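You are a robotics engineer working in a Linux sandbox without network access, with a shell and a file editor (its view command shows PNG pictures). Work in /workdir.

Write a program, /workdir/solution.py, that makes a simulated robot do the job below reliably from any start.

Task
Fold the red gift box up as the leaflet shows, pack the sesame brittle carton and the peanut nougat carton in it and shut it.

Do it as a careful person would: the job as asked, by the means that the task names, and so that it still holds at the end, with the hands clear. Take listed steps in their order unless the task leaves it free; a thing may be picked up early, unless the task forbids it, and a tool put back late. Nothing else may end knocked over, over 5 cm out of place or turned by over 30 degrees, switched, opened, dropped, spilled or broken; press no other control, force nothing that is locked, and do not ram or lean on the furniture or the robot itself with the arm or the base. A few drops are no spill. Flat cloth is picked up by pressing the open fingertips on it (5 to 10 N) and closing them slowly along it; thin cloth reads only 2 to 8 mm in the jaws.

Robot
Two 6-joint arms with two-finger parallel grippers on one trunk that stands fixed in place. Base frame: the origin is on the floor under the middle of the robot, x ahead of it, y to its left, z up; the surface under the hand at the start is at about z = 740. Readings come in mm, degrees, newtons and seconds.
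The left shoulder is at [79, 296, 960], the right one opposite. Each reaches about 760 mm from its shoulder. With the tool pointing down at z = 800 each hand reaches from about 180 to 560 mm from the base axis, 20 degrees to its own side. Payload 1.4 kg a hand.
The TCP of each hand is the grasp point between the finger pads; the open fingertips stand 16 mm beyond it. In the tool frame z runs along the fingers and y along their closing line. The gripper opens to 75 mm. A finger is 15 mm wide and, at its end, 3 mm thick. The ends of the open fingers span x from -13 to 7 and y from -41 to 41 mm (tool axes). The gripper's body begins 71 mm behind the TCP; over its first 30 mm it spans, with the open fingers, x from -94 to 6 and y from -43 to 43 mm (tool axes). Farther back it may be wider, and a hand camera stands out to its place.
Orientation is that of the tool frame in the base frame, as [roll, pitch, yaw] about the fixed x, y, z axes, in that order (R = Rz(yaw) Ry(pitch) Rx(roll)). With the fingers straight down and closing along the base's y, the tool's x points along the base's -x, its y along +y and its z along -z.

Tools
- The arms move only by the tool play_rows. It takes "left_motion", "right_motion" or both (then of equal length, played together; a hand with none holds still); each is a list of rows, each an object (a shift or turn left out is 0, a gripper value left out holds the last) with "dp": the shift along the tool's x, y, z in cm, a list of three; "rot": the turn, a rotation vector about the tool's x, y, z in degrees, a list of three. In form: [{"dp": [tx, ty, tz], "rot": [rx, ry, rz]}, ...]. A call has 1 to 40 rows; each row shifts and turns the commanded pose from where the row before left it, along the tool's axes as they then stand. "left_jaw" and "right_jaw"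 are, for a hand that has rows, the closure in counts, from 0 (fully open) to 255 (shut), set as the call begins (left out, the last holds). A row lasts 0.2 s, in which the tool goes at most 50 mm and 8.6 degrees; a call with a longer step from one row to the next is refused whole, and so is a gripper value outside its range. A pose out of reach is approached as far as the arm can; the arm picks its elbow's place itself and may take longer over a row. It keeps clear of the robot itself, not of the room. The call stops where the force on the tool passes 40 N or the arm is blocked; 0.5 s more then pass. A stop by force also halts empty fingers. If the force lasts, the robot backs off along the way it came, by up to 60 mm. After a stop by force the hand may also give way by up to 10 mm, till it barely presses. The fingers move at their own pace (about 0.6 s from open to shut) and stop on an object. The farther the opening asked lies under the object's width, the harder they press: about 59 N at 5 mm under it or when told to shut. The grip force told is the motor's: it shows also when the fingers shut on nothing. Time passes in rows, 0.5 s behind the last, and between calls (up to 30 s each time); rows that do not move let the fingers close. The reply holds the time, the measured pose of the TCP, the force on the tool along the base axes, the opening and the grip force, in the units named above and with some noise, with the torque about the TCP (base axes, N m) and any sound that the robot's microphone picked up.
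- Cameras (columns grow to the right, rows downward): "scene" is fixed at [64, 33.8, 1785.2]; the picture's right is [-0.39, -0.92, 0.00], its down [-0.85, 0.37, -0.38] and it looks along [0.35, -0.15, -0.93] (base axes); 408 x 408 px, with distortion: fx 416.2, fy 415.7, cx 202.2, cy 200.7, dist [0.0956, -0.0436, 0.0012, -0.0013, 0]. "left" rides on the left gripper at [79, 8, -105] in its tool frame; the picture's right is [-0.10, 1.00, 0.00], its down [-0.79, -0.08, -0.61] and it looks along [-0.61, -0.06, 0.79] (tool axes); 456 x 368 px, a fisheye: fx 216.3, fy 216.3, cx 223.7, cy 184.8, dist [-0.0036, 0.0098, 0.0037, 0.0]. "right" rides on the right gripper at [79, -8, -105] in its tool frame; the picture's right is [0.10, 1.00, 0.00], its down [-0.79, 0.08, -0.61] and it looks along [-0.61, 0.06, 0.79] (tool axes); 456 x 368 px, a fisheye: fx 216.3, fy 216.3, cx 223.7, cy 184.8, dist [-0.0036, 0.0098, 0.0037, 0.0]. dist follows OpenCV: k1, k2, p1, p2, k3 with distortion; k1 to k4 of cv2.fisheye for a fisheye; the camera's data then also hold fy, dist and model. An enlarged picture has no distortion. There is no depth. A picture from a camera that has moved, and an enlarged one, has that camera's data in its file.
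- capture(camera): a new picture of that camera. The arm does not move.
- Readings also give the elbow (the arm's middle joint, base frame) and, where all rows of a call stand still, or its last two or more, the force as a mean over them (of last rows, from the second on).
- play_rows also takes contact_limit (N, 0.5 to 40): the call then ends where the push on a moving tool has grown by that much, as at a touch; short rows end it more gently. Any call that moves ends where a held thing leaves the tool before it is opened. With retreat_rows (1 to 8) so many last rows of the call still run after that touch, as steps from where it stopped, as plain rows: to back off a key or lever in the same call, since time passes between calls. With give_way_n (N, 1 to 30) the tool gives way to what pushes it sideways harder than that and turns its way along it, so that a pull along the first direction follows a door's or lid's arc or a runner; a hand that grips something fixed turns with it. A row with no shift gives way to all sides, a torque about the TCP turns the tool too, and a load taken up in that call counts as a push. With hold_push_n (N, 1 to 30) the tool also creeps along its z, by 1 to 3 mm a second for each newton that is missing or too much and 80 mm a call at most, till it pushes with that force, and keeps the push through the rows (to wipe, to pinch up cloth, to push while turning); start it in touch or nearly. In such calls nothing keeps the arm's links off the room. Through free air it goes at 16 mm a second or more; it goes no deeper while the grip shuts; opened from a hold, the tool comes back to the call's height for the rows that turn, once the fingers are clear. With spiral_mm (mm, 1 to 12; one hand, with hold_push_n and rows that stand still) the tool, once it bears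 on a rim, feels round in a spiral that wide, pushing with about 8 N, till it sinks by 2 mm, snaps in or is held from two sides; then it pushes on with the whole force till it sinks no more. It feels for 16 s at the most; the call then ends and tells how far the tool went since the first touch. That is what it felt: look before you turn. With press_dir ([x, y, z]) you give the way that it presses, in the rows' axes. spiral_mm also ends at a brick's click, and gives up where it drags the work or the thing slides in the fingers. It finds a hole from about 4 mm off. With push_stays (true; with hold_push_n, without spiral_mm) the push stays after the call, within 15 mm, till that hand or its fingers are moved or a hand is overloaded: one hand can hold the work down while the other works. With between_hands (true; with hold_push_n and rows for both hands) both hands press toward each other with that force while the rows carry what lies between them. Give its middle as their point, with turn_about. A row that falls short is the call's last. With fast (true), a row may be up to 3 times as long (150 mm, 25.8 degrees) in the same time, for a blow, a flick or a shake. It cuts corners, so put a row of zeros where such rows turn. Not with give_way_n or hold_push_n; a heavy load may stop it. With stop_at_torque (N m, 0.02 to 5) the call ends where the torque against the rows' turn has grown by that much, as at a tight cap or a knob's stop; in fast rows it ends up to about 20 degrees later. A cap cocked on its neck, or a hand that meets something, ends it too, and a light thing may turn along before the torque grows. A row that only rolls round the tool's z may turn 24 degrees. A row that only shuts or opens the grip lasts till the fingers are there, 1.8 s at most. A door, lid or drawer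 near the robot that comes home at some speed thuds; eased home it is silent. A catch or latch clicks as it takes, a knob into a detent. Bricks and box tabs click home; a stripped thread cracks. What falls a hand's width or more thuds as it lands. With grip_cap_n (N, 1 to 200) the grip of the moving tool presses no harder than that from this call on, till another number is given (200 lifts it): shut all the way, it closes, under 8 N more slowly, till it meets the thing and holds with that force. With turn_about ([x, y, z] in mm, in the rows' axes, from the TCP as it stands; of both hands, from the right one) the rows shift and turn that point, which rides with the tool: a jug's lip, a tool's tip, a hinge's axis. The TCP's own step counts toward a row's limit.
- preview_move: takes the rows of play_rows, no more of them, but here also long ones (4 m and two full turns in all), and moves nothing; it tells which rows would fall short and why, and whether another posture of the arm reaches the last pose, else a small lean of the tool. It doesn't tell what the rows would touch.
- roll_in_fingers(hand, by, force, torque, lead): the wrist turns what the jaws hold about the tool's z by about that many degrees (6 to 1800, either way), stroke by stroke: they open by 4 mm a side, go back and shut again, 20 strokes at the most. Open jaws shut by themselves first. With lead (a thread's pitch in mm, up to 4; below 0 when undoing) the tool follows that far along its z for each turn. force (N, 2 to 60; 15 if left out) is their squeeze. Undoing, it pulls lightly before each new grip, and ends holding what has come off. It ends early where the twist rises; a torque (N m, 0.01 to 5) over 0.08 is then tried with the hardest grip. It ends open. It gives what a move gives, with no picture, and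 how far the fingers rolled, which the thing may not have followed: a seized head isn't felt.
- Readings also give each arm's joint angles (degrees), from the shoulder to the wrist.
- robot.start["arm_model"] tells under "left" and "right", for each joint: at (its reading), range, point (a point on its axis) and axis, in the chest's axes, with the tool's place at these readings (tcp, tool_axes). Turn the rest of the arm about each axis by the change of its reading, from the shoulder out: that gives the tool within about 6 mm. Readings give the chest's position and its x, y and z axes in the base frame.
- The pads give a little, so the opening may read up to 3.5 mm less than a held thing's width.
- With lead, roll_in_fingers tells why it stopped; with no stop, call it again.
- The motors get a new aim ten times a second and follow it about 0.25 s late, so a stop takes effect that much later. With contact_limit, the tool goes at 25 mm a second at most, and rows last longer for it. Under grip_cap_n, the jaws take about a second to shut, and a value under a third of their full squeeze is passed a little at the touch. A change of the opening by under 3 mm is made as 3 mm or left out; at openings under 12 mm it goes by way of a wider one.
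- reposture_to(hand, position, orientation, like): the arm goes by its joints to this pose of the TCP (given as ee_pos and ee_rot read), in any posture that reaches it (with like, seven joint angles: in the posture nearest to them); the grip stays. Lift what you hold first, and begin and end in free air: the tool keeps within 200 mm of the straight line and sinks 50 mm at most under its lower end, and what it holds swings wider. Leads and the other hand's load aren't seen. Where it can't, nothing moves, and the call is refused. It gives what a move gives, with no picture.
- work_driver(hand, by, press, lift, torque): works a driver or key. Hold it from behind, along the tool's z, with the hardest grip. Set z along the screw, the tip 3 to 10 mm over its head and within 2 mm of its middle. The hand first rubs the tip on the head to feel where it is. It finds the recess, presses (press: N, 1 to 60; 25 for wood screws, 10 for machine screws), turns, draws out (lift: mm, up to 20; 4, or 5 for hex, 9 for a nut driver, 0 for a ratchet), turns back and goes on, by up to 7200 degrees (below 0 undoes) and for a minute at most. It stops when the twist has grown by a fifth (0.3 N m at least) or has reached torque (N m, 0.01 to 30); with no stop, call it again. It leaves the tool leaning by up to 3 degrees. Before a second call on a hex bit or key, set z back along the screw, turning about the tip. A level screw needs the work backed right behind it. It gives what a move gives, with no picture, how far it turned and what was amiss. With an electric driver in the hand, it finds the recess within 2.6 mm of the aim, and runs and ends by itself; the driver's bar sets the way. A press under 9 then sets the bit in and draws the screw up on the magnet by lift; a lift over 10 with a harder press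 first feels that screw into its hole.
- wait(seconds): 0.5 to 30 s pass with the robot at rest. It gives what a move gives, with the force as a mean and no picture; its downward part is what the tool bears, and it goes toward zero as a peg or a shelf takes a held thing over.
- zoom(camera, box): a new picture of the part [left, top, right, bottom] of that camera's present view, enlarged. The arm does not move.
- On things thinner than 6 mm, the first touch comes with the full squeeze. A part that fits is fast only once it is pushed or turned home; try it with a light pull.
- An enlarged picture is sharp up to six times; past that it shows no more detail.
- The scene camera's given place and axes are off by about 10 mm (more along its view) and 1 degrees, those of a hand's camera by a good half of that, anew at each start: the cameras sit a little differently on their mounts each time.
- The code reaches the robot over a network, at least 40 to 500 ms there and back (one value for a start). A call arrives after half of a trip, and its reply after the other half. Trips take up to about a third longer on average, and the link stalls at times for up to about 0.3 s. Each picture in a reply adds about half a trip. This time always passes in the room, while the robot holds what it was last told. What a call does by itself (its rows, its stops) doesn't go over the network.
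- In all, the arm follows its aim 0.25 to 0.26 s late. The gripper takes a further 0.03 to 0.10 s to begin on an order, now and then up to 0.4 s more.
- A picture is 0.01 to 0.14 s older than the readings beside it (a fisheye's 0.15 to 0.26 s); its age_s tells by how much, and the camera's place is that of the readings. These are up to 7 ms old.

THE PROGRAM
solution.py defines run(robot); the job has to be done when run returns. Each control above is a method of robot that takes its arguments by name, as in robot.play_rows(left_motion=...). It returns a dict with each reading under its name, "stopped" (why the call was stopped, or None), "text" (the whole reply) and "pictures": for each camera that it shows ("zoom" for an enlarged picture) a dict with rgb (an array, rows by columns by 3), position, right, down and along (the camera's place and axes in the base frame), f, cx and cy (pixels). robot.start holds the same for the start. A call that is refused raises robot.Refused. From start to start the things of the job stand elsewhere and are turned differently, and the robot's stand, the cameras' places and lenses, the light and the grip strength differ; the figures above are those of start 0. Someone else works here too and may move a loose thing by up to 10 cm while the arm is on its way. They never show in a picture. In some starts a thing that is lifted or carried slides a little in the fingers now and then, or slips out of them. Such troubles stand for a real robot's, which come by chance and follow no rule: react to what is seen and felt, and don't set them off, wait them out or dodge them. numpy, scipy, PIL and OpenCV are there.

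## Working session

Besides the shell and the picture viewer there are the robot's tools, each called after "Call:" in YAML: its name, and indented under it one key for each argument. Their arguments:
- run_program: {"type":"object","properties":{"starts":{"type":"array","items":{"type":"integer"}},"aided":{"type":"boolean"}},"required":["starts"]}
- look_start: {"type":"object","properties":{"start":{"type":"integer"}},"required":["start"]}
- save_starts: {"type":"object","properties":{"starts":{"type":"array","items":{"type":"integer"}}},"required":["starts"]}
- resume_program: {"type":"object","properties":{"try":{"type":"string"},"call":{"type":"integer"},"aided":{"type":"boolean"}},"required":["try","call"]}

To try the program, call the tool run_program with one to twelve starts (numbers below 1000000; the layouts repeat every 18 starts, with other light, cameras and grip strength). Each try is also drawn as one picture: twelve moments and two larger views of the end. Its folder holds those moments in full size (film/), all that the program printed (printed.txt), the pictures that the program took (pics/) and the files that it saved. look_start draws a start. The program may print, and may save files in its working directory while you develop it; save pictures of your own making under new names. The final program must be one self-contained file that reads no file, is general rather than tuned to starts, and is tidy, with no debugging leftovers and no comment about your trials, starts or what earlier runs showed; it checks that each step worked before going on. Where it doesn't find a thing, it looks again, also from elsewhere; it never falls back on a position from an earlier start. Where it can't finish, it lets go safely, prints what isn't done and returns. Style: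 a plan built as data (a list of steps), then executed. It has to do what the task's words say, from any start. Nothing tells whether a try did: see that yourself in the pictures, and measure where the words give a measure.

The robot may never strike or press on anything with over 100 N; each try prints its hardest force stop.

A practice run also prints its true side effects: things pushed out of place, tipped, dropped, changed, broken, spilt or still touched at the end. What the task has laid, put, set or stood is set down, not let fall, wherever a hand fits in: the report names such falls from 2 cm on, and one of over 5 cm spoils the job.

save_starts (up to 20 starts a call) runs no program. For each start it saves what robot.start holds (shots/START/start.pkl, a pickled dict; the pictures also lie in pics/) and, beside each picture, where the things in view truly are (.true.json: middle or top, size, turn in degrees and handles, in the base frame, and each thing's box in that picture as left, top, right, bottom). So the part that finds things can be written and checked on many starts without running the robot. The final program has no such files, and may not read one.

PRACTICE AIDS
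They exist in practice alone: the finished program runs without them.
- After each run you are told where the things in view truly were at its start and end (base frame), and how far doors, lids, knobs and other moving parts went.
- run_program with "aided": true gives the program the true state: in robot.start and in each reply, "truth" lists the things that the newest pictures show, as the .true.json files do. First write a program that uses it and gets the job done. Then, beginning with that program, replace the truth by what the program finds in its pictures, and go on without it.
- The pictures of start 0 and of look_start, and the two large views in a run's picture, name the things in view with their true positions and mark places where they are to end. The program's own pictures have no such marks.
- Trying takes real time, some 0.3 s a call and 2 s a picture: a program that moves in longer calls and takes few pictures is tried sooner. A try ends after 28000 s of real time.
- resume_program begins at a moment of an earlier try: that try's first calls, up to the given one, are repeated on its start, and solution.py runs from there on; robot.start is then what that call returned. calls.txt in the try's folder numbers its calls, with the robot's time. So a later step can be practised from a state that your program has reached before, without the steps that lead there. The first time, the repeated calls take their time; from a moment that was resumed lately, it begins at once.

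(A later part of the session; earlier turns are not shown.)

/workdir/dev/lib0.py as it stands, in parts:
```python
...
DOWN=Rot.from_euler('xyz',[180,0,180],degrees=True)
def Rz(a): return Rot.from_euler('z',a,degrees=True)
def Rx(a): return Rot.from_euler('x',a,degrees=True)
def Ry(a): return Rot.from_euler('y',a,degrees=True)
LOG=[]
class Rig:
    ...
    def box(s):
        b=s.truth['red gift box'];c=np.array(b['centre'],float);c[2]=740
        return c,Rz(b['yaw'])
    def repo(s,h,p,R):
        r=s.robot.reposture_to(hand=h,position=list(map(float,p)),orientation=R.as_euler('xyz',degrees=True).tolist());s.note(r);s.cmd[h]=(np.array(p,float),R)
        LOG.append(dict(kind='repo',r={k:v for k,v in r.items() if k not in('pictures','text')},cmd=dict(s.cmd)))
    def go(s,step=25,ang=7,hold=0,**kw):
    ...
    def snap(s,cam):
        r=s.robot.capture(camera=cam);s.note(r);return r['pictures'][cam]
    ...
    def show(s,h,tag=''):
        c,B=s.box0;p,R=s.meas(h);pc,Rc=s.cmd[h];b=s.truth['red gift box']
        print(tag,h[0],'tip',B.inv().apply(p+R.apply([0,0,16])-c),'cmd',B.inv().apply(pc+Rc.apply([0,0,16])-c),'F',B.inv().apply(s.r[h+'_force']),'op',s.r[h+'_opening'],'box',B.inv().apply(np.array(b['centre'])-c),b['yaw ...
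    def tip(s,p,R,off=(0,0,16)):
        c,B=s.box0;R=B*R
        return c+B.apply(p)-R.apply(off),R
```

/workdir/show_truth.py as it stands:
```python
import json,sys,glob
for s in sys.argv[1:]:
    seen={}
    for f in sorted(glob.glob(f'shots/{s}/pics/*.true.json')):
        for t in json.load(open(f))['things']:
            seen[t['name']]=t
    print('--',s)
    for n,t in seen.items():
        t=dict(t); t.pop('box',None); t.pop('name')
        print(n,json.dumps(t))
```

```bash
cd /workdir; cat > dev/e3.py <<'E'
def run(robot):
    g=Rig(robot);g.box0=g.box();c,B=g.box0
    T=Rz(90)*DOWN   # tool x = -y box
    RR=Ry(35)*T
    g.repo('right',*g.tip([0,120,120],RR))
    RL=Rx(-12)*Rz(-90)*T
    x=-30
    g.repo('left',*g.tip([x,-125,100],RL))
    g.go(left=[g.cmd['left']],right=[g.cmd['right']],left_jaw=255,right_jaw=255,hold=3)
    g.snap('left')
    g.go(right=[g.tip([x,140,20],RR)]);g.go(right=[g.tip([x,140,-45],RR)],step=5);g.show('right')
    g.go(left=[g.tip([x,-122,20],RL)])
    g.go(left=[g.tip([x,-122,-12],RL)],step=5,hold=1);g.show('left')
    g.go(left=[g.tip([x,-88,-10],RL)],hold=1,step=8);g.show('left')
    g.snap('left')
    def arc(t,r,pre): 
        t=np.radians(t);return [x,-53.5-3-r*np.cos(t)+pre,r*np.sin(t)]
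    for t in (0,10,20,30,40,50):
        g.go(left=[g.tip(arc(t,56,22),RL)],step=4);g.show('left',t)
    g.snap('left')
    g.go(left=[g.tip([x,-130,40],RL)]);g.show('left','released')
    robot.wait(seconds=10);g.go(left=[g.tip([x,-130,40],RL)]);g.show('left','10s')
    g.snap('left')
    pickle.dump(LOG,open('log.pkl','wb'))
E
cat dev/lib0.py dev/e3.py > solution.py
```

```text
(no output)
```

Call:
run_program:
  starts: [14]
  aided: true

```text
start 14: the program crashed; ended at 0 s after 1 calls; force stops 0; side effects: none; picture: runs/007_start14/film.png
truly, at the start (base frame, mm): red gift box middle [423.0, 9.0, 741.0], turned -83.0 degrees; sesame brittle carton middle [407.0, 272.0, 749.0], turned 161.0 degrees; red gift box inside top [427.0, 9.0, 742.0], turned -83.0 degrees; peanut nougat carton middle [515.0, 231.0, 749.0], turned -90.0 degrees; price ticket middle [436.0, -440.0, 768.0], turned -90.0 degrees; ticket rest middle [435.0, -440.0, 749.0], turned -90.0 degrees; catch cup middle [385.0, -549.0, 757.0], turned -82.0 degrees; wheel housing middle [515.0, -540.0, 783.0], turned -96.0 degrees; red gift box left inner wall middle [403.0, 177.0, 741.0], turned to 0.0 degrees (shut 90.0, open 0.0); red gift box left wall top middle [406.0, 147.0, 741.0], turned to 0.0 degrees (shut 90.0, open 0.0); red gift box left front ear middle [331.0, 98.0, 741.0], turned to -0.0 degrees (shut 90.0, open 0.0); red gift box left outer wall middle [410.0, 116.0, 741.0], turned to -0.0 degrees (shut 90.0, open 0.0); green lead middle [422.0, 440.0, 742.0]; dispenser stand middle [483.0, -680.0, 790.0], turned -90.0 degrees; red gift box left back ear middle [491.0, 117.0, 741.0], turned to 0.0 degrees (shut 90.0, open 0.0); red gift box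 front wall middle [342.0, -1.0, 741.0], turned to 0.0 degrees (shut 90.0, open 0.0)
truly, at the end (base frame, mm): red gift box middle [423.0, 9.0, 741.0], turned -83.0 degrees; sesame brittle carton middle [407.0, 272.0, 749.0], turned 161.0 degrees; red gift box inside top [427.0, 9.0, 742.0], turned -83.0 degrees; peanut nougat carton middle [515.0, 231.0, 749.0], turned -90.0 degrees; price ticket middle [436.0, -440.0, 768.0], turned -90.0 degrees; ticket rest middle [435.0, -440.0, 749.0], turned -90.0 degrees; catch cup middle [385.0, -549.0, 757.0], turned -82.0 degrees; wheel housing middle [515.0, -540.0, 783.0], turned -96.0 degrees; red gift box left inner wall middle [403.0, 177.0, 741.0], turned to 0.0 degrees (shut 90.0, open 0.0); red gift box left wall top middle [406.0, 147.0, 741.0], turned to 0.0 degrees (shut 90.0, open 0.0); red gift box left front ear middle [331.0, 98.0, 741.0], turned to -0.0 degrees (shut 90.0, open 0.0); red gift box left outer wall middle [410.0, 116.0, 741.0], turned to -0.0 degrees (shut 90.0, open 0.0); green lead middle [422.0, 440.0, 742.0]; dispenser stand middle [483.0, -680.0, 790.0], turned -90.0 degrees; red gift box left back ear middle [491.0, 117.0, 741.0], turned to 0.0 degrees (shut 90.0, open 0.0); red gift box front wall middle [342.0, -1.0, 741.0], turned to 0.0 degrees (shut 90.0, open 0.0)
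truly, parts that move: red gift box left inner wall turns from 90 (shut) to 0 (open) degrees: 0 at the start, 0 to 0 on the way, 0 at the end; red gift box left wall top turns from 90 (shut) to 0 (open) degrees: 0 at the start, 0 to 0 on the way, 0 at the end; red gift box left front ear turns from 90 (shut) to 0 (open) degrees: -0 at the start, -0 to -0 on the way, -0 at the end; red gift box left outer wall turns from 90 (shut) to 0 (open) degrees: -0 at the start, -0 to -0 on the way, -0 at the end; red gift box left back ear turns from 90 (shut) to 0 (open) degrees: 0 at the start, 0 to 0 on the way, 0 at the end; red gift box front wall turns from 90 (shut) to 0 (open) degrees: 0 at the start, 0 to 0 on the way, 0 at the end
Traceback (most recent call last):
  File "solution.py", line 66, in run
    g.repo('right',*g.tip([0,120,120],RR))
    ~~~~~~^^^^^^^^^^^^^^^^^^^^^^^^^^^^^^^^
  File "solution.py", line 24, in repo
    r=s.robot.reposture_to(hand=h,position=list(map(float,p)),orientation=R.as_euler('xyz',degrees=True).tolist());s.note(r);s.cmd[h]=(np.array(p,float),R)
Refused: it found no way there; nothing moved
```

```bash
cd /workdir; cat > dev/kin.py <<'E'
import numpy as np
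from scipy.spatial.transform import Rotation as Rot
class Kin:
    """Closed-form kinematics of one arm from the robot's own description."""
    IDX=[0,1,3,4,5,6]
    def __init__(s,model,chest,axes):
        A=np.array(axes,float).T;I=s.IDX
        s.q0=np.array(model['at'])[I];s.lim=np.array(model['range'])[I]
        s.pt=np.array(model['point'])[I]@A.T+chest
        ax=np.array(model['axis'])[I]@A.T;s.ax=ax/np.linalg.norm(ax,axis=1)[:,None]
        s.p0=A@model['tcp']+chest;s.R0=Rot.from_matrix(A@np.array(model['tool_axes']).T).as_matrix()
    def chain(s,q):
        R=np.eye(3);t=np.zeros(3);P=[];Z=[]
        for a,p,d in zip(s.ax,s.pt,np.radians(q-s.q0)):
            P.append(R@p+t);Z.append(R@a)
            K=np.array([[0,-a[2],a[1]],[a[2],0,-a[0]],[-a[1],a[0],0]]);Q=np.eye(3)+np.sin(d)*K+(1-np.cos(d))*K@K
            t=t+R@(p-Q@p);R=R@Q
        return R@s.p0+t,R@s.R0,np.array(P),np.array(Z)
    def jac(s,q):
        p,R,P,Z=s.chain(q)
        return np.vstack([np.cross(Z,p-P).T,Z.T])
    def ik(s,p,R,q=None):
        q=s.q0.copy() if q is None else q.copy()
        for i in range(60):
            p1,R1,P,Z=s.chain(q)
            e=np.r_[p-p1,200*Rot.from_matrix(R@R1.T).as_rotvec()]
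            if np.abs(e).max()<0.02: break
            J=np.vstack([np.cross(Z,p1-P).T,200*Z.T])
            d=np.linalg.solve(J.T@J+25*np.eye(6),J.T@e);d*=min(1,0.4/np.abs(d).max())
            q=q+np.degrees(d)
        return q,np.abs(e).max()
E
python3 - <<'E'
import sys;sys.path.insert(0,'dev')
from kin import *
from lib0 import *
import pickle
d=pickle.load(open('shots/14/start.pkl','rb'))
K={h:Kin(d['arm_model'][h],np.array(d['chest position']),d['chest axes']) for h in('left','right')}
L=pickle.load(open('runs/006_start14/log.pkl','rb'))
for l in L[::6]:
    r=l['r']
    for h in K:
        q=np.array(r[h+'_joint angles'])[Kin.IDX];p,R,_,_=K[h].chain(q)
        qc,e=K[h].ik(l['cmd'][h][0],l['cmd'][h][1].as_matrix(),q)
        print(h[0],p-r[h+'_ee_pos'],q,'cmd-q',qc-q,np.array(r[h+'_force']))
print(K['left'].pt,K['left'].ax,K['left'].q0)
E
python3 show_truth.py $(seq 0 17) | grep -E "^--|^price|green lead|purple lead" | cut -c1-80 | tr '\n' ' '
```

```text
l [-0.3 -0.1 -0.3] [  8.2   3.2 108.1  68.9  89.5   8.3] cmd-q [ 0.1  0.  -0.1  0.  -0.  -0. ] [-0.2  0.5 -0.7]
r [-0.  -0.2  0.1] [31.8 49.1 59.9 61.6 72.4 25.4] cmd-q [-0.4  1.2 -1.   0.7 -0.6  0.3] [-0.9 -0.7 -0.7]
l [0.4 0.1 0.2] [12.8 44.2 96.8 39.3 93.2 19.5] cmd-q [ 1.5  2.  -0.3 -1.9 -3.2  1.9] [-3.3  5.6  5.7]
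r [-0.2 -0.1 -0.4] [31.1 60.1 69.1 41.8 70.2 25.6] cmd-q [ 0.3  3.6  1.4 -4.5  1.6  0.1] [-5.1 -5.1 11.7]
l [ 0.1  0.1 -0.2] [16.8 43.  92.3 45.8 91.1 23.6] cmd-q [ 0.3 -1.2 -0.6  0.7 -1.1  0.5] [ 0.4  0.5 -1.1]
r [ 0.4 -0.1  0.3] [31.  60.1 69.  41.8 70.  25.7] cmd-q [ 0.4  3.6  1.5 -4.5  1.8  0. ] [-4.1 -3.8 11.4]
l [-0.4  0.  -0.1] [ 18.9  50.   87.   50.6 105.6  26.6] cmd-q [ 1.8  0.3 -0.8 -1.5 -5.   1.6] [ 0.7  6.3 -0.1]
r [-0.3 -0.  -0.4] [31.  60.2 69.  41.8 69.9 25.7] cmd-q [ 0.4  3.5  1.5 -4.5  1.9  0. ] [-2.6 -5.5 12.8]
l [-0.2  0.1 -0. ] [11.5 35.5 94.7 48.8 84.8 18.5] cmd-q [-0.3 -1.   0.5 -0.3 -0.5 -0.2] [ 3.4 -1.7  0.3]
r [ 0.5 -0.   0.3] [30.9 60.2 68.9 41.8 69.7 25.7] cmd-q [ 0.5  3.5  1.6 -4.5  2.1  0. ] [-2.7 -4.6 11.7]
l [-0.3  0.5 -0.4] [16.1 42.7 95.1 40.4 84.9 23. ] cmd-q [-0.   0.6 -0.1 -1.  -0.4  0.2] [ 0.9  0.1 -0.3]
r [-0.2  0.4 -0.4] [30.9 60.1 68.8 42.8 69.1 25.7] cmd-q [ 0.5  3.6  1.7 -5.5  2.7  0. ] [ 0.8 -0.2  0.3]
l [ 0.  -0.4 -0.4] [ 22.3  39.9 103.8  35.1  89.9 -60.8] cmd-q [-0.1  2.4  0.2 -1.4  0.1 -0. ] [-1.8  1.9  0.4]
r [-0.1  0.1 -0.3] [30.9 60.1 68.8 42.8 69.2 25.7] cmd-q [ 0.5  3.6  1.7 -5.5  2.6  0. ] [-0.5  0.2  1. ]
l [-0.4 -0.4 -0.4] [ 25.1  37.6  98.2  44.9  89.9 -58.1] cmd-q [-0.2  0.3  0.4 -1.5  0.1 -0. ] [ 0.8 -0.2 -1. ]
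r [-0.2 -0.1 -0.3] [30.9 60.1 68.8 42.8 69.2 25.7] cmd-q [ 0.5  3.6  1.7 -5.5  2.6  0. ] [0.7 0.4 1.6]
l [ 0.2 -0.2  0. ] [ 29.3  49.4  89.3  50.3 102.7 -52.7] cmd-q [-0.   1.   0.2 -1.2 -0.7 -0. ] [-2.4  1.5  0.4]
r [-0.  -0.  -0.3] [30.9 60.1 68.8 42.7 69.2 25.7] cmd-q [ 0.5  3.6  1.7 -5.4  2.6  0. ] [-0.3 -0.4  0.8]
[[  59.9  300.   918.9]
 [  79.7  297.1  959.8]
 [  94.2  295.  1223.4]
 [ 341.7  259.2 1190.6]
 [ 380.7  253.5 1116.5]
 [ 341.5  258.9 1081.3]] [[ 0.   0.  -1. ]
 [ 0.1  1.   0. ]
 [ 0.1  1.   0. ]
 [ 0.1  1.   0. ]
 [ 1.  -0.1 -0. ]
 [ 0.   0.   1. ]] [  8.2   3.2 108.   68.9  89.5   8.3]
-- 0 price ticket {"centre": [386.0, -440.0, 768.0], "size": [48.0, 2.0, 40.0], "yaw" green lead {"centre": [372.0, 440.0, 742.0], "corners": [[289.0, 454.0, 742.0],  -- 1 -- 2 purple lead {"centre": [422.0, 400.0, 742.0], "corners": [[340.0, 419.0, 742.0], green lead {"centre": [422.0, 290.0, 742.0], "corners": [[339.0, 304.0, 742.0],  -- 3 -- 4 purple lead {"centre": [272.0, 450.0, 742.0], "corners": [[189.0, 469.0, 742.0], green lead {"centre": [272.0, 340.0, 742.0], "corners": [[189.0, 354.0, 742.0],  -- 5 purple lead {"centre": [372.0, 450.0, 742.0], "corners": [[290.0, 469.0, 742.0], green lead {"centre": [372.0, 340.0, 742.0], "corners": [[289.0, 354.0, 742.0],  -- 6 purple lead {"centre": [322.0, 400.0, 742.0], "corners": [[240.0, 419.0, 742.0], green lead {"centre": [322.0, 290.0, 742.0], "corners": [[239.0, 304.0, 742.0],  -- 7 -- 8 -- 9 -- 10 purple lead {"centre": [322.0, 500.0, 742.0], "corners": [[239.0, 519.0, 742.0], -- 11 green lead {"centre": [422.0, 340.0, 742.0], "corners": [[339.0, 354.0, 742.0],  -- 12 price ticket {"centre": [386.0, -440.0, 768.0], "size": [48.0, 2.0, 40.0], "yaw" green lead {"centre": [372.0, 440.0, 742.0], "corners": [[289.0, 454.0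, 742.0],  -- 13 purple lead {"centre": [322.0, 450.0, 742.0], "corners": [[240.0, 469.0, 742.0], -- 14 price ticket {"centre": [436.0, -440.0, 768.0], "size": [48.0, 2.0, 40.0], "yaw" green lead {"centre": [422.0, 440.0, 742.0], "corners": [[339.0, 454.0, 742.0],  -- 15 purple lead {"centre": [322.0, 350.0, 742.0], "corners": [[240.0, 369.0, 742.0], -- 16 -- 17 purple lead {"centre": [322.0, 400.0, 742.0], "corners": [[240.0, 419.0, 742.0], 
```

```bash
cd /workdir; cat > dev/chk.py <<'E'
import sys;sys.path.insert(0,'/workdir/dev')
from kin import *
from lib0 import *
import pickle
d=pickle.load(open('/workdir/shots/14/start.pkl','rb'))
K={h:Kin(d['arm_model'][h],np.array(d['chest position']),d['chest axes']) for h in('left','right')}
c=np.array([423,9,740.]);B=Rz(-83);T=Rz(90)*DOWN
def chk(h,p,R):
    R=B*R;q,e=K[h].ik(c+B.apply(p)-R.apply([0,0,16]),R.as_matrix());m=np.minimum(q-K[h].lim[:,0],K[h].lim[:,1]-q)
    print(h,p,q,round(e,1),'margin',m.min().round(1))
E
python3 - <<'E'
exec(open('dev/chk.py').read())
for y in (40,80,120):
  for z in (120,0):
    chk('right',[-30,y,z],Ry(35)*T)
    chk('right',[-30,y,z],Rz(30)*Ry(35)*T)
for z in(100,0): chk('left',[-30,-125,z],Rx(-12)*Rz(-90)*T)
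E
```

```text
right [-30, 40, 120] [28.3 59.4 47.4 59.  57.7 25.4] 0.0 margin 29.0
right [-30, 40, 120] [29.9 70.2 28.5 84.9 55.2 -7.8] 46.2 margin 3.1
right [-30, 40, 0] [28.3 68.5 57.5 39.7 57.7 25.4] 0.0 margin 48.3
right [-30, 40, 0] [30.  98.2 -3.9 89.1 55.3 -7.8] 35.1 margin -5.9
right [-30, 80, 120] [26.8 69.8 28.  68.4 57.4 24. ] 13.7 margin 19.6
right [-30, 80, 120] [28.4 76.  17.9 89.2 55.3 -8.8] 78.2 margin -1.2
right [-30, 80, 0] [26.8 89.8 13.8 62.8 57.4 23.9] 0.5 margin 11.8
right [-30, 80, 0] [28.5 80.5 32.1 70.5 55.5 -8.8] 65.1 margin 17.5
right [-30, 120, 120] [25.5 76.2 16.6 72.7 57.1 23.4] 45.4 margin 14.6
right [-30, 120, 120] [27.1 79.4 11.4 90.1 55.3 -8.7] 103.4 margin -2.1
right [-30, 120, 0] [25.5 81.  31.8 53.2 57.2 23.1] 33.2 margin 29.8
right [-30, 120, 0] [ 27.2  84.3  24.3  75.5  55.6 -10.5] 101.8 margin 12.5
left [-30, -125, 100] [ 48.6  39.5  80.9  66.5  80.1 -35. ] 0.0 margin 21.5
left [-30, -125, 0] [ 48.6  49.2  88.3  49.3  80.1 -35. ] 0.0 margin 38.7
```

```bash
cd /workdir; cat > dev/e3.py <<'E'
def run(robot):
    g=Rig(robot);g.box0=g.box();c,B=g.box0
    T=Rz(90)*DOWN   # tool x = -y box
    RR=Ry(48)*T
    g.repo('right',*g.tip([20,35,80],RR))
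    RL=Rx(-12)*Rz(-90)*T
    x=-45
    g.repo('left',*g.tip([x,-125,100],RL))
    g.go(left=[g.cmd['left']],right=[g.cmd['right']],left_jaw=255,right_jaw=255,hold=3)
    g.snap('left')
    g.go(right=[g.tip([20,35,15],RR)]);g.go(right=[g.tip([20,35,-55],RR)],step=4);g.show('right')
    g.go(left=[g.tip([x,-122,15],RL)])
    g.go(left=[g.tip([x,-122,-12],RL)],step=4,hold=1);g.show('left')
    g.go(left=[g.tip([x,-88,-10],RL)],hold=1,step=8);g.show('left')
    g.snap('left')
    def arc(t,r,pre): 
        t=np.radians(t);return [x,-53.5-3-r*np.cos(t)+pre,r*np.sin(t)]
    for t in (0,10,20,30,40,50):
        g.go(left=[g.tip(arc(t,56,22),RL)],step=4);g.show('left',t)
    g.snap('left')
    g.go(left=[g.tip([x,-130,40],RL)]);g.show('left','released')
    robot.wait(seconds=10);g.go(left=[g.tip([x,-130,40],RL)]);g.show('left','10s')
    g.snap('left')
    pickle.dump(LOG,open('log.pkl','wb'))
E
cat dev/lib0.py dev/e3.py > solution.py
```

```text
(no output)
```

Call:
run_program:
  starts: [14]
  aided: true

```text
start 14: the program ran to its end; ended at 37 s after 21 calls; force stops 0; side effects: gift box is still touched; picture: runs/008_start14/film.png
truly, at the start (base frame, mm): red gift box middle [423.0, 9.0, 741.0], turned -83.0 degrees; sesame brittle carton middle [407.0, 272.0, 749.0], turned 161.0 degrees; red gift box inside top [427.0, 9.0, 742.0], turned -83.0 degrees; peanut nougat carton middle [515.0, 231.0, 749.0], turned -90.0 degrees; price ticket middle [436.0, -440.0, 768.0], turned -90.0 degrees; ticket rest middle [435.0, -440.0, 749.0], turned -90.0 degrees; catch cup middle [385.0, -549.0, 757.0], turned -82.0 degrees; wheel housing middle [515.0, -540.0, 783.0], turned -96.0 degrees; red gift box left inner wall middle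 [403.0, 177.0, 741.0], turned to 0.0 degrees (shut 90.0, open 0.0); red gift box left wall top middle [406.0, 147.0, 741.0], turned to 0.0 degrees (shut 90.0, open 0.0); red gift box left front ear middle [331.0, 98.0, 741.0], turned to -0.0 degrees (shut 90.0, open 0.0); red gift box left outer wall middle [410.0, 116.0, 741.0], turned to -0.0 degrees (shut 90.0, open 0.0); green lead middle [422.0, 440.0, 742.0]; dispenser stand middle [483.0, -680.0, 790.0], turned -90.0 degrees; red gift box left back ear middle [491.0, 117.0, 741.0], turned to 0.0 degrees (shut 90.0, open 0.0); red gift box front wall middle [342.0, -1.0, 741.0], turned to 0.0 degrees (shut 90.0, open 0.0)
truly, at the end (base frame, mm): red gift box middle [428.0, 16.0, 741.0], turned -83.0 degrees; sesame brittle carton middle [407.0, 272.0, 749.0], turned 161.0 degrees; red gift box inside top [432.0, 16.0, 742.0], turned -83.0 degrees; peanut nougat carton middle [515.0, 231.0, 749.0], turned -90.0 degrees; red gift box back wall middle [510.0, 26.0, 741.0], turned to 0.0 degrees (shut 90.0, open 0.0); red gift box front wall middle [347.0, 6.0, 741.0], turned to 0.8 degrees (shut 90.0, open 0.0); red gift box right back ear middle [520.0, -73.0, 741.0], turned to 0.0 degrees (shut 90.0, open 0.0); red gift box right outer wall middle [441.0, -91.0, 741.0], turned to 0.3 degrees (shut 90.0, open 0.0); red gift box left front ear middle [336.0, 105.0, 741.0], turned to 0.0 degrees (shut 90.0, open 0.0); red gift box right wall top middle [445.0, -122.0, 741.0], turned to -0.0 degrees (shut 90.0, open 0.0); red gift box lid middle [591.0, 35.0, 741.0], turned to -0.0 degrees (shut 90.0, open 0.0); red gift box right front ear middle [360.0, -92.0, 741.0], turned to -0.0 degrees (shut 90.0, open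 0.0); red gift box left back ear middle [497.0, 124.0, 741.0], turned to 0.1 degrees (shut 90.0, open 0.0); red gift box left outer wall middle [416.0, 123.0, 741.0], turned to 0.2 degrees (shut 90.0, open 0.0); red gift box right lid wing middle [603.0, -56.0, 741.0], turned to 0.3 degrees (shut 90.0, open 0.0); red gift box right inner wall middle [449.0, -153.0, 741.0], turned to -0.0 degrees (shut 90.0, open 0.0)
truly, parts that move: red gift box left inner wall turns from 90 (shut) to 0 (open) degrees: 0 at the start, 0 to 0 on the way, 0 at the end; red gift box left wall top turns from 90 (shut) to 0 (open) degrees: 0 at the start, 0 to 0 on the way, 0 at the end; red gift box left front ear turns from 90 (shut) to 0 (open) degrees: -0 at the start, -0 to -0 on the way, 0 at the end; red gift box left outer wall turns from 90 (shut) to 0 (open) degrees: -0 at the start, -0 to 0.3 on the way, 0.2 at the end; red gift box left back ear turns from 90 (shut) to 0 (open) degrees: 0 at the start, 0 to 0.1 on the way, 0.1 at the end; red gift box front wall turns from 90 (shut) to 0 (open) degrees: 0 at the start, 0 to 0.8 on the way, 0.8 at the end; red gift box back wall turns from 90 (shut) to 0 (open) degrees: -0 at the start, -0 to 0.1 on the way, 0 at the end; red gift box right outer wall turns from 90 (shut) to 0 (open) degrees: -0 at the start, -0 to 0.3 on the way, 0.3 at the end
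 r tip [ 9.4 41.   0.5] cmd [ 20.  35. -55.] F [ 4.8 -4.1 12.5] op 0.0 box [-5.5  4.7  1. ] -83.0 0 {'bw': 0.1, 'fw': 0.1, 'low': 0.3, 'l': -0.1, 'rlw': 0.3, 'row': 0.3}
 l tip [ -41.3 -120.4    1.4] cmd [ -45. -122.  -12.] F [1.4 0.  6.2] op 0.0 box [-5.5  4.7  1. ] -83.0 0 {'bw': 0.1, 'fw': 0.1, 'low': 0.3, 'l': -0.1, 'rlw': 0.3, 'row': 0.3}
 l tip [ -42.3 -112.7    1.9] cmd [-45. -88. -10.] F [-1.7 -5.8  4.7] op 0.0 box [-5.5  4.7  1. ] -83.0 0 {'bw': 0.1, 'fw': 0.1, 'low': 0.3, 'l': -0.1, 'rlw': 0.3, 'row': 0.3}
0 l tip [ -45.5 -104.7    2.5] cmd [-45.  -90.5   0. ] F [-1.6 -2.8  0.2] op 0.0 box [-5.3  5.7  1. ] -83.0 0 {'fw': 0.1, 'low': 0.2, 'rlw': 0.3, 'row': 0.3}
10 l tip [ -46.2 -105.1    2.9] cmd [-45.  -89.6   9.7] F [-0.1 -2.1 -1.1] op 0.0 box [-5.3  5.7  1. ] -83.0 0 {'fw': 0.2, 'low': 0.2, 'rlw': 0.3, 'row': 0.3}
20 l tip [-47.2 -97.9   9.9] cmd [-45.  -87.1  19.2] F [ 0.7 -0.1 -1.3] op 0.0 box [-5.3  5.7  1. ] -83.0 0 {'fw': 0.8, 'lbe': 0.1, 'low': 0.2, 'rlw': 0.3, 'row': 0.3}
30 l tip [-46.1 -90.6  18. ] cmd [-45. -83.  28.] F [ 0.1 -0.6 -2. ] op 0.0 box [-5.3  5.7  1. ] -83.0 0 {'fw': 0.8, 'lbe': 0.1, 'low': 0.2, 'rlw': 0.3, 'row': 0.3}
40 l tip [-46.  -84.8  25.5] cmd [-45.  -77.4  36. ] F [ 0.2 -0.3 -2. ] op 0.0 box [-5.3  5.7  1. ] -83.0 0 {'fw': 0.8, 'lbe': 0.1, 'low': 0.2, 'rlw': 0.3, 'row': 0.3}
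50 l tip [-45.2 -76.6  34.8] cmd [-45.  -70.5  42.9] F [ 0.1 -1.1 -1.1] op 0.0 box [-6.3  5.8  1. ] -83.0 0 {'fw': 0.8, 'lbe': 0.1, 'low': 0.2, 'rlw': 0.3, 'row': 0.3}
released l tip [ -48.  -130.1   34.5] cmd [ -45. -130.   40.] F [ 5.4  3.9 -1.6] op 0.0 box [-6.3  5.8  1. ] -83.0 0 {'fw': 0.8, 'lbe': 0.1, 'low': 0.2, 'rlw': 0.3, 'row': 0.3}
10s l tip [ -48.5 -130.8   34.6] cmd [ -45. -130.   40.] F [ 1.7  1.8 -1. ] op 0.0 box [-6.3  5.8  1. ] -83.0 0 {'fw': 0.8, 'lbe': 0.1, 'low': 0.2, 'rlw': 0.3, 'row': 0.3}
```

```bash
cd /workdir; cat > dev/e4.py <<'E'
def run(robot):
    g=Rig(robot);g.box0=g.box();c,B=g.box0
    d=robot.start
    K={h:Kin(d['arm_model'][h],np.array(d['chest position']),d['chest axes']) for h in('left','right')}
    rng=np.random.default_rng(0)
    T=Rz(90)*DOWN
    for h,sg in(('left',1),('right',-1)):
        home=np.array([330,sg*330,950.]),DOWN
        g.repo(h,*home)
    for h,sg in(('left',1),('right',-1)):
        k=K[h]
        for n in range(12):
            while True:
                p=np.r_[rng.uniform(280,480),rng.uniform(-80,200)*sg,rng.uniform(840,900)]
                R=Rot.from_rotvec(np.r_[rng.normal(0,0.25,2),0])*Rz(rng.uniform(-70,70)-sg*30)*DOWN
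                q,e=k.ik(p,R.as_matrix())
                if e<0.1 and np.minimum(q-k.lim[:,0],k.lim[:,1]-q).min()>10 and q[2]>30: break
            g.go(**{h:[(p,R)]},hold=2,**{h+'_jaw':255 if n%2 else 0})
            g.snap(h);LOG[-1]['pic']=h
            for m in range(3):
                q=q+rng.choice([-1,1],6)*np.array([1.5,3,2.5,3,3,3])
                p,R,_,_=k.chain(q)
                g.go(**{h:[(p,Rot.from_matrix(R))]},step=8)
        g.go(**{h:[(np.array([330,sg*330,950.]),DOWN)]})
    pickle.dump((LOG,d['arm_model']),open('log.pkl','wb'))
E
cat dev/kin.py dev/lib0.py dev/e4.py > solution.py
cat > dev/runs.sh <<'E'
ls -d /workdir/runs/* | tail -${1:-1}
E
```

```text
(no output)
```

Call:
run_program:
  starts: [14,1]
  aided: true

```text
start 14: the program ran to its end; ended at 194 s after 124 calls; force stops 0; side effects: none; picture: runs/009_start14/film.png
truly, at the start (base frame, mm): red gift box middle [423.0, 9.0, 741.0], turned -83.0 degrees; sesame brittle carton middle [407.0, 272.0, 749.0], turned 161.0 degrees; red gift box inside top [427.0, 9.0, 742.0], turned -83.0 degrees; peanut nougat carton middle [515.0, 231.0, 749.0], turned -90.0 degrees; price ticket middle [436.0, -440.0, 768.0], turned -90.0 degrees; ticket rest middle [435.0, -440.0, 749.0], turned -90.0 degrees; catch cup middle [385.0, -549.0, 757.0], turned -82.0 degrees; wheel housing middle [515.0, -540.0, 783.0], turned -96.0 degrees; red gift box left inner wall middle [403.0, 177.0, 741.0], turned to 0.0 degrees (shut 90.0, open 0.0); red gift box left wall top middle [406.0, 147.0, 741.0], turned to 0.0 degrees (shut 90.0, open 0.0); red gift box left front ear middle [331.0, 98.0, 741.0], turned to -0.0 degrees (shut 90.0, open 0.0); red gift box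 left outer wall middle [410.0, 116.0, 741.0], turned to -0.0 degrees (shut 90.0, open 0.0); green lead middle [422.0, 440.0, 742.0]; dispenser stand middle [483.0, -680.0, 790.0], turned -90.0 degrees; red gift box left back ear middle [491.0, 117.0, 741.0], turned to 0.0 degrees (shut 90.0, open 0.0); red gift box front wall middle [342.0, -1.0, 741.0], turned to 0.0 degrees (shut 90.0, open 0.0)
truly, at the end (base frame, mm): red gift box middle [423.0, 9.0, 741.0], turned -83.0 degrees; sesame brittle carton middle [407.0, 272.0, 749.0], turned 161.0 degrees; red gift box inside top [427.0, 9.0, 742.0], turned -83.0 degrees; peanut nougat carton middle [515.0, 231.0, 749.0], turned -90.0 degrees; price ticket middle [436.0, -440.0, 768.0], turned -90.0 degrees; ticket rest middle [435.0, -440.0, 749.0], turned -90.0 degrees; green lead middle [422.0, 440.0, 742.0]; red gift box left inner wall middle [403.0, 177.0, 741.0], turned to 0.0 degrees (shut 90.0, open 0.0); red gift box left wall top middle [406.0, 147.0, 741.0], turned to 0.0 degrees (shut 90.0, open 0.0); red gift box right inner wall middle [444.0, -159.0, 741.0], turned to 0.0 degrees (shut 90.0, open 0.0); catch cup middle [385.0, -549.0, 757.0], turned -82.0 degrees; red gift box right wall top middle [440.0, -129.0, 741.0], turned to 0.0 degrees (shut 90.0, open 0.0); green round plug middle [542.0, 418.0, 746.0], turned -90.0 degrees; red gift box left outer wall middle [410.0, 116.0, 741.0], turned to -0.0 degrees (shut 90.0, open 0.0); red gift box right front ear middle [355.0, -100.0, 741.0], turned to -0.0 degrees (shut 90.0, open 0.0); red gift box left front ear middle [331.0, 98.0, 741.0], turned to -0.0 degrees (shut 90.0, open 0.0)
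truly, parts that move: red gift box left inner wall turns from 90 (shut) to 0 (open) degrees: 0 at the start, 0 to 0 on the way, 0 at the end; red gift box left wall top turns from 90 (shut) to 0 (open) degrees: 0 at the start, 0 to 0 on the way, 0 at the end; red gift box left front ear turns from 90 (shut) to 0 (open) degrees: -0 at the start, -0 to -0 on the way, -0 at the end; red gift box left outer wall turns from 90 (shut) to 0 (open) degrees: -0 at the start, -0 to -0 on the way, -0 at the end; red gift box left back ear turns from 90 (shut) to 0 (open) degrees: 0 at the start, 0 to 0 on the way, 0 at the end; red gift box front wall turns from 90 (shut) to 0 (open) degrees: 0 at the start, 0 to 0 on the way, 0 at the end; red gift box right inner wall turns from 90 (shut) to 0 (open) degrees: 0 at the start, 0 to 0 on the way, 0 at the end; red gift box right wall top turns from 90 (shut) to 0 (open) degrees: 0 at the start, 0 to 0 on the way, 0 at the end

start 1: the program ran to its end; ended at 214 s after 124 calls; force stops 0; side effects: none; picture: runs/009_start1/film.png
truly, at the start (base frame, mm): red gift box middle [292.0, -57.0, 741.0], turned -81.0 degrees; sesame brittle carton middle [280.0, 253.0, 749.0], turned -171.0 degrees; red gift box inside top [296.0, -56.0, 742.0], turned -81.0 degrees; peanut nougat carton middle [453.0, 182.0, 749.0], turned -118.0 degrees; green round plug middle [392.0, 368.0, 746.0], turned -90.0 degrees; red gift box front wall middle [211.0, -70.0, 741.0], turned to 0.0 degrees (shut 90.0, open 0.0); red gift box left inner wall middle [265.0, 110.0, 741.0], turned to 0.0 degrees (shut 90.0, open 0.0); red gift box left back ear middle [356.0, 54.0, 741.0], turned to 0.0 degrees (shut 90.0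, open 0.0); red gift box left lid wing middle [440.0, 60.0, 741.0], turned to 0.0 degrees (shut 90.0, open 0.0); red gift box right outer wall middle [309.0, -163.0, 741.0], turned to -0.0 degrees (shut 90.0, open 0.0); red gift box right front ear middle [228.0, -168.0, 741.0], turned to -0.0 degrees (shut 90.0, open 0.0); red gift box back wall middle [373.0, -44.0, 741.0], turned to -0.0 degrees (shut 90.0, open 0.0); green flat plug middle [391.0, 412.0, 745.0], turned -90.0 degrees; red gift box left wall top middle [270.0, 80.0, 741.0], turned to 0.0 degrees (shut 90.0, open 0.0); red gift box left outer wall middle [275.0, 49.0, 741.0], turned to -0.0 degrees (shut 90.0, open 0.0); red gift box left front ear middle [196.0, 28.0, 741.0], turned to -0.0 degrees (shut 90.0, open 0.0)
truly, at the end (base frame, mm): red gift box middle [292.0, -57.0, 741.0], turned -81.0 degrees; sesame brittle carton middle [280.0, 253.0, 749.0], turned -171.0 degrees; red gift box inside top [296.0, -56.0, 742.0], turned -81.0 degrees; peanut nougat carton middle [453.0, 182.0, 749.0], turned -118.0 degrees; green round plug middle [392.0, 368.0, 746.0], turned -90.0 degrees; green lead middle [272.0, 390.0, 742.0]; green flat plug middle [391.0, 412.0, 745.0], turned -90.0 degrees; red gift box right inner wall middle [319.0, -224.0, 741.0], turned to 0.0 degrees (shut 90.0, open 0.0); price ticket middle [286.0, -490.0, 768.0], turned -90.0 degrees; red gift box right wall top middle [314.0, -194.0, 741.0], turned to 0.0 degrees (shut 90.0, open 0.0); purple round plug middle [392.0, 478.0, 746.0], turned -90.0 degrees; ticket rest middle [285.0, -490.0, 749.0], turned -90.0 degrees; red gift box right outer wall middle [309.0, -163.0, 741.0], turned to -0.0 degrees (shut 90.0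, open 0.0); purple lead middle [272.0, 500.0, 742.0]; red gift box right front ear middle [228.0, -168.0, 741.0], turned to -0.0 degrees (shut 90.0, open 0.0); red gift box right back ear middle [388.0, -142.0, 741.0], turned to 0.0 degrees (shut 90.0, open 0.0)
truly, parts that move: red gift box front wall turns from 90 (shut) to 0 (open) degrees: 0 at the start, 0 to 0 on the way, 0 at the end; red gift box left inner wall turns from 90 (shut) to 0 (open) degrees: 0 at the start, 0 to 0 on the way, 0 at the end; red gift box left back ear turns from 90 (shut) to 0 (open) degrees: 0 at the start, 0 to 0 on the way, 0 at the end; red gift box left lid wing turns from 90 (shut) to 0 (open) degrees: 0 at the start, 0 to 0 on the way, 0 at the end; red gift box right outer wall turns from 90 (shut) to 0 (open) degrees: -0 at the start, -0 to -0 on the way, -0 at the end; red gift box right front ear turns from 90 (shut) to 0 (open) degrees: -0 at the start, -0 to -0 on the way, -0 at the end; red gift box back wall turns from 90 (shut) to 0 (open) degrees: -0 at the start, -0 to -0 on the way, -0 at the end; red gift box left wall top turns from 90 (shut) to 0 (open) degrees: 0 at the start, 0 to 0 on the way, 0 at the end
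```

```bash
cd /workdir; python3 - <<'E'
import sys;sys.path.insert(0,'dev')
from kin import *
from lib0 import *
np.set_printoptions(precision=2)
for s in (14,1):
    L,model=pickle.load(open(f'runs/009_start{s}/log.pkl','rb'))
    d=pickle.load(open(f'shots/{s}/start.pkl','rb'))
    K={h:Kin(model[h],np.array(d['chest position']),d['chest axes']) for h in('left','right')}
    for h in K:
        prev=None;D=[];E=[];Q=[]
        for l in L[2:]:
            r=l['r'];q=np.array(r[h+'_joint angles'])[Kin.IDX]
            qm,_=K[h].ik(np.array(r[h+'_ee_pos']),Rot.from_euler('xyz',r[h+'_ee_rot'],degrees=True).as_matrix(),q)
            qc,e=K[h].ik(l['cmd'][h][0],l['cmd'][h][1].as_matrix(),q)
            if prev is not None and np.abs(qc-prev).max()>0.5 and 'pic' not in l: D.append(qc-prev);E.append(qc-qm);Q.append(qm)
            prev=qc
        D=np.array(D)[:-1];E=np.array(E)[:-1]
        print(s,h,'+',np.array([E[D[:,j]>0,j].mean() for j in range(6)]),np.array([E[D[:,j]>0,j].std() for j in range(6)]),'-',np.array([E[D[:,j]<0,j].mean() for j in range(6)]),np.array([E[D[:,j]<0,j].std() for j in range(6)]))
E
```

```text
14 left + [0.34 0.78 0.33 0.47 0.6  0.61] [0.1  0.17 0.28 0.21 0.13 0.2 ] - [-0.2  -0.87 -0.52 -0.44 -0.56 -0.3 ] [0.11 0.19 0.2  0.27 0.14 0.2 ]
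14 right + [0.3  0.5  0.64 0.28 0.75 0.42] [0.11 0.14 0.32 0.32 0.12 0.18] - [-0.22 -1.2  -0.15 -0.75 -0.59 -0.34] [0.11 0.41 0.47 0.27 0.19 0.19]
1 left + [0.33 0.72 0.49 0.56 0.59 0.5 ] [0.14 0.2  0.28 0.25 0.13 0.21] - [-0.22 -0.97 -0.53 -0.52 -0.54 -0.31] [0.07 0.26 0.39 0.26 0.12 0.19]
1 right + [0.34 0.68 0.53 0.52 0.61 0.53] [0.11 0.21 0.28 0.28 0.19 0.14] - [-0.31 -1.13 -0.39 -0.76 -0.51 -0.41] [0.09 0.3  0.4  0.24 0.13 0.2 ]
```

```bash
cd /workdir; cat > dev/lib1.py <<'E'
import pickle
np.set_printoptions(precision=1,suppress=True,linewidth=200)
DOWN=Rot.from_euler('xyz',[180,0,180],degrees=True)
def Rz(a): return Rot.from_euler('z',a,degrees=True)
def Rx(a): return Rot.from_euler('x',a,degrees=True)
def Ry(a): return Rot.from_euler('y',a,degrees=True)
T=Rz(90)*DOWN
KP=np.array([80,80,80,10,10,10.]);FR=np.array([0.28,0.85,0.45,0.52,0.57,0.42])
LOG=[];H=('left','right');TIP=np.array([0,0,16.])
class Rig:
    def __init__(s,robot):
        s.robot=robot;s.r=d=robot.start;s.truth={};s.note(s.r)
        try: model=d['arm_model']
        except KeyError: model=None
        s.K={h:Kin(model[h],np.array(d['chest position']),d['chest axes']) for h in H}
        s.cmd={};s.des={};s.sg={};s.q={}
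        for h in H: s.sync(h)
        s.scene=d['pictures'].get('scene') or s.snap('scene')
        s.box0=s.box()
    def sync(s,h):
        p,R=s.meas(h);s.cmd[h]=(p,R);s.des[h]=(p+R.apply(TIP),R,np.zeros(3));s.sg[h]=np.zeros(6);s.q[h]=np.array(s.r[h+'_joint angles'])[Kin.IDX]
    def note(s,r):
        for t in r.get('truth',[]): s.truth[t['name'].replace('red gift box ','')]=t
        if 'truth' in r: s.fresh=[t['name'].replace('red gift box ','') for t in r['truth']]
        if 'clock' in r: s.r=r
    def meas(s,h):
        return np.array(s.r[h+'_ee_pos'],float), Rot.from_euler('xyz',s.r[h+'_ee_rot'],degrees=True)
    def box(s):
        b=s.truth['red gift box'];c=np.array(b['centre'],float);c[2]=740
        return c,Rz(b['yaw'])
    def repo(s,h,w):
        p,R,F=w;p=p-R.apply(TIP)
        r=s.robot.reposture_to(hand=h,position=list(map(float,p)),orientation=R.as_euler('xyz',degrees=True).tolist());s.note(r);s.sync(h);s.cmd[h]=(p,R);s.des[h]=w
    def go(s,step=25,ang=6,hold=0,**kw):
        paths={h:kw.pop(h) for h in H if h in kw}
        rows={h:[] for h in paths}
        for k in range(max(len(v) for v in paths.values())):
            n=1
            for h,v in paths.items():
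                p0,R0,F0=s.des[h];p1,R1,F1=v[min(k,len(v)-1)]
                n=max(n,int(np.ceil(np.linalg.norm(p1-p0)/step)),int(np.ceil(np.degrees((R0.inv()*R1).magnitude())/ang)),int(np.ceil(np.linalg.norm(F1-F0)/2)))
            for h,v in paths.items():
                p0,R0,F0=s.des[h];p1,R1,F1=s.des[h]=v[min(k,len(v)-1)];rv=(R0.inv()*R1).as_rotvec();K=s.K[h]
                for i in range(1,n+1):
                    t=i/n;R=R0*Rot.from_rotvec(rv*t);p=p0+(p1-p0)*t;F=F0+(F1-F0)*t
                    q,e=K.ik(p-R.apply(TIP),R.as_matrix(),s.q[h])
                    if e>1 or np.minimum(q-K.lim[:,0],K.lim[:,1]-q).min()<0: print('UNREACHABLE',h,q,e)
                    s.sg[h]=np.clip(s.sg[h]+(q-s.q[h])/0.1,-1,1);s.q[h]=q
                    _,_,P,Z=K.chain(q)
                    qc=q+np.degrees(np.cross(Z,p-P)@F/1000/KP)+FR*s.sg[h]
                    pc,Rc,_,_=K.chain(qc);Rc=Rot.from_matrix(Rc);pl,Rl=s.cmd[h]
                    rows[h].append(dict(dp=(Rl.inv().apply(pc-pl)/10).tolist(),rot=np.degrees((Rl.inv()*Rc).as_rotvec()).tolist()));s.cmd[h]=pc,Rc
        for h in rows: rows[h]+=[{}]*hold
        N=len(next(iter(rows.values())))
        for i in range(0,N,40):
            r=s.robot.play_rows(**{h+'_motion':v[i:i+40] for h,v in rows.items()},**kw);s.note(r)
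            extra=[l for l in r['text'].split('\n') if not l.startswith(('left_','right_','clock','chest','left joints','right joints','stops so far'))]
            if extra: print('   >>',extra)
            if r['stopped']:
                print('STOPPED',r['stopped'])
                for h in H: s.sync(h)
                break
        LOG.append(dict(kind='go',r={k:v for k,v in r.items() if k not in('pictures','text')},cmd=dict(s.cmd),des=dict(s.des)))
        return r
    def snap(s,cam):
        r=s.robot.capture(camera=cam);s.note(r);return r['pictures'][cam]
    def zoom(s,P,w=70):
        c=s.scene;P=s.box0[0]+s.box0[1].apply(P)
        d=P-c['position'];z=d@c['along'];u=d@c['right']/z*c['f']+c['cx'];v=d@c['down']/z*c['f']+c['cy'];w=w*c['f']/z
        r=s.robot.zoom(camera='scene',box=[int(max(0,u-w)),int(max(0,v-w)),int(min(407,u+w)),int(min(407,v+w))]);s.note(r)
    def angles(s):
        return ' '.join(''.join(w[0] for w in n.split())+'=%.0f'%s.truth[n]['now'] for n in sorted(s.fresh) if abs(s.truth[n].get('now',0))>0.5)
    def show(s,h,tag=''):
        c,B=s.box0;p,R=s.meas(h);b=s.truth['red gift box']
        print(tag,h[0],'tip',B.inv().apply(p+R.apply(TIP)-c),'des',B.inv().apply(s.des[h][0]-c),'F',B.inv().apply(s.r[h+'_force']),'box',B.inv().apply(np.array(b['centre'])-c),b['yaw'],b['tilt'],s.angles())
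    def w(s,p,R,F=(0,0,0),off=(0,0,0)):
        c,B=s.box0;R=B*R
        return c+B.apply(p)-R.apply(off),R,B.apply(F)
E
cat > dev/e5.py <<'E'
def run(robot):
    g=Rig(robot)
    RR=Ry(48)*T
    g.repo('right',g.w([20,35,80],RR))
    RL=Rx(-15)*Rz(-90)*T
    x=-45
    g.repo('left',g.w([x,-125,100],RL))
    g.go(left=[g.des['left']],right=[g.des['right']],left_jaw=255,right_jaw=255,hold=3)
    g.snap('left')
    g.go(right=[g.w([20,35,15],RR)]);g.show('right');g.go(right=[g.w([20,35,-2],RR),g.w([20,35,-2],RR,(0,0,-15))],step=4);g.show('right')
    g.go(left=[g.w([x,-124,15],RL)]);g.show('left')
    g.go(left=[g.w([x,-124,-2],RL),g.w([x,-124,-2],RL,(0,0,-2))],step=4,hold=1);g.show('left')
    g.go(left=[g.w([x,-114,-2],RL,(0,6,-2))],hold=1,step=4);g.show('left')
    g.snap('left')
    def arc(t,r,f): 
        t=np.radians(t);return g.w([x,-53.5-3-r*np.cos(t),r*np.sin(t)],RL,(0,f*np.cos(t),0))
    for t in (0,10,20,30,40,50):
        g.go(left=[arc(t,57,5)],step=4);g.show('left',t)
    g.snap('left')
    g.go(left=[g.w([x,-130,40],RL)]);g.show('left','released')
    robot.wait(seconds=10);g.go(left=[g.w([x,-130,40],RL)]);g.show('left','10s')
    g.snap('left')
E
cat dev/kin.py dev/lib1.py dev/e5.py > solution.py
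```

```text
(no output)
```

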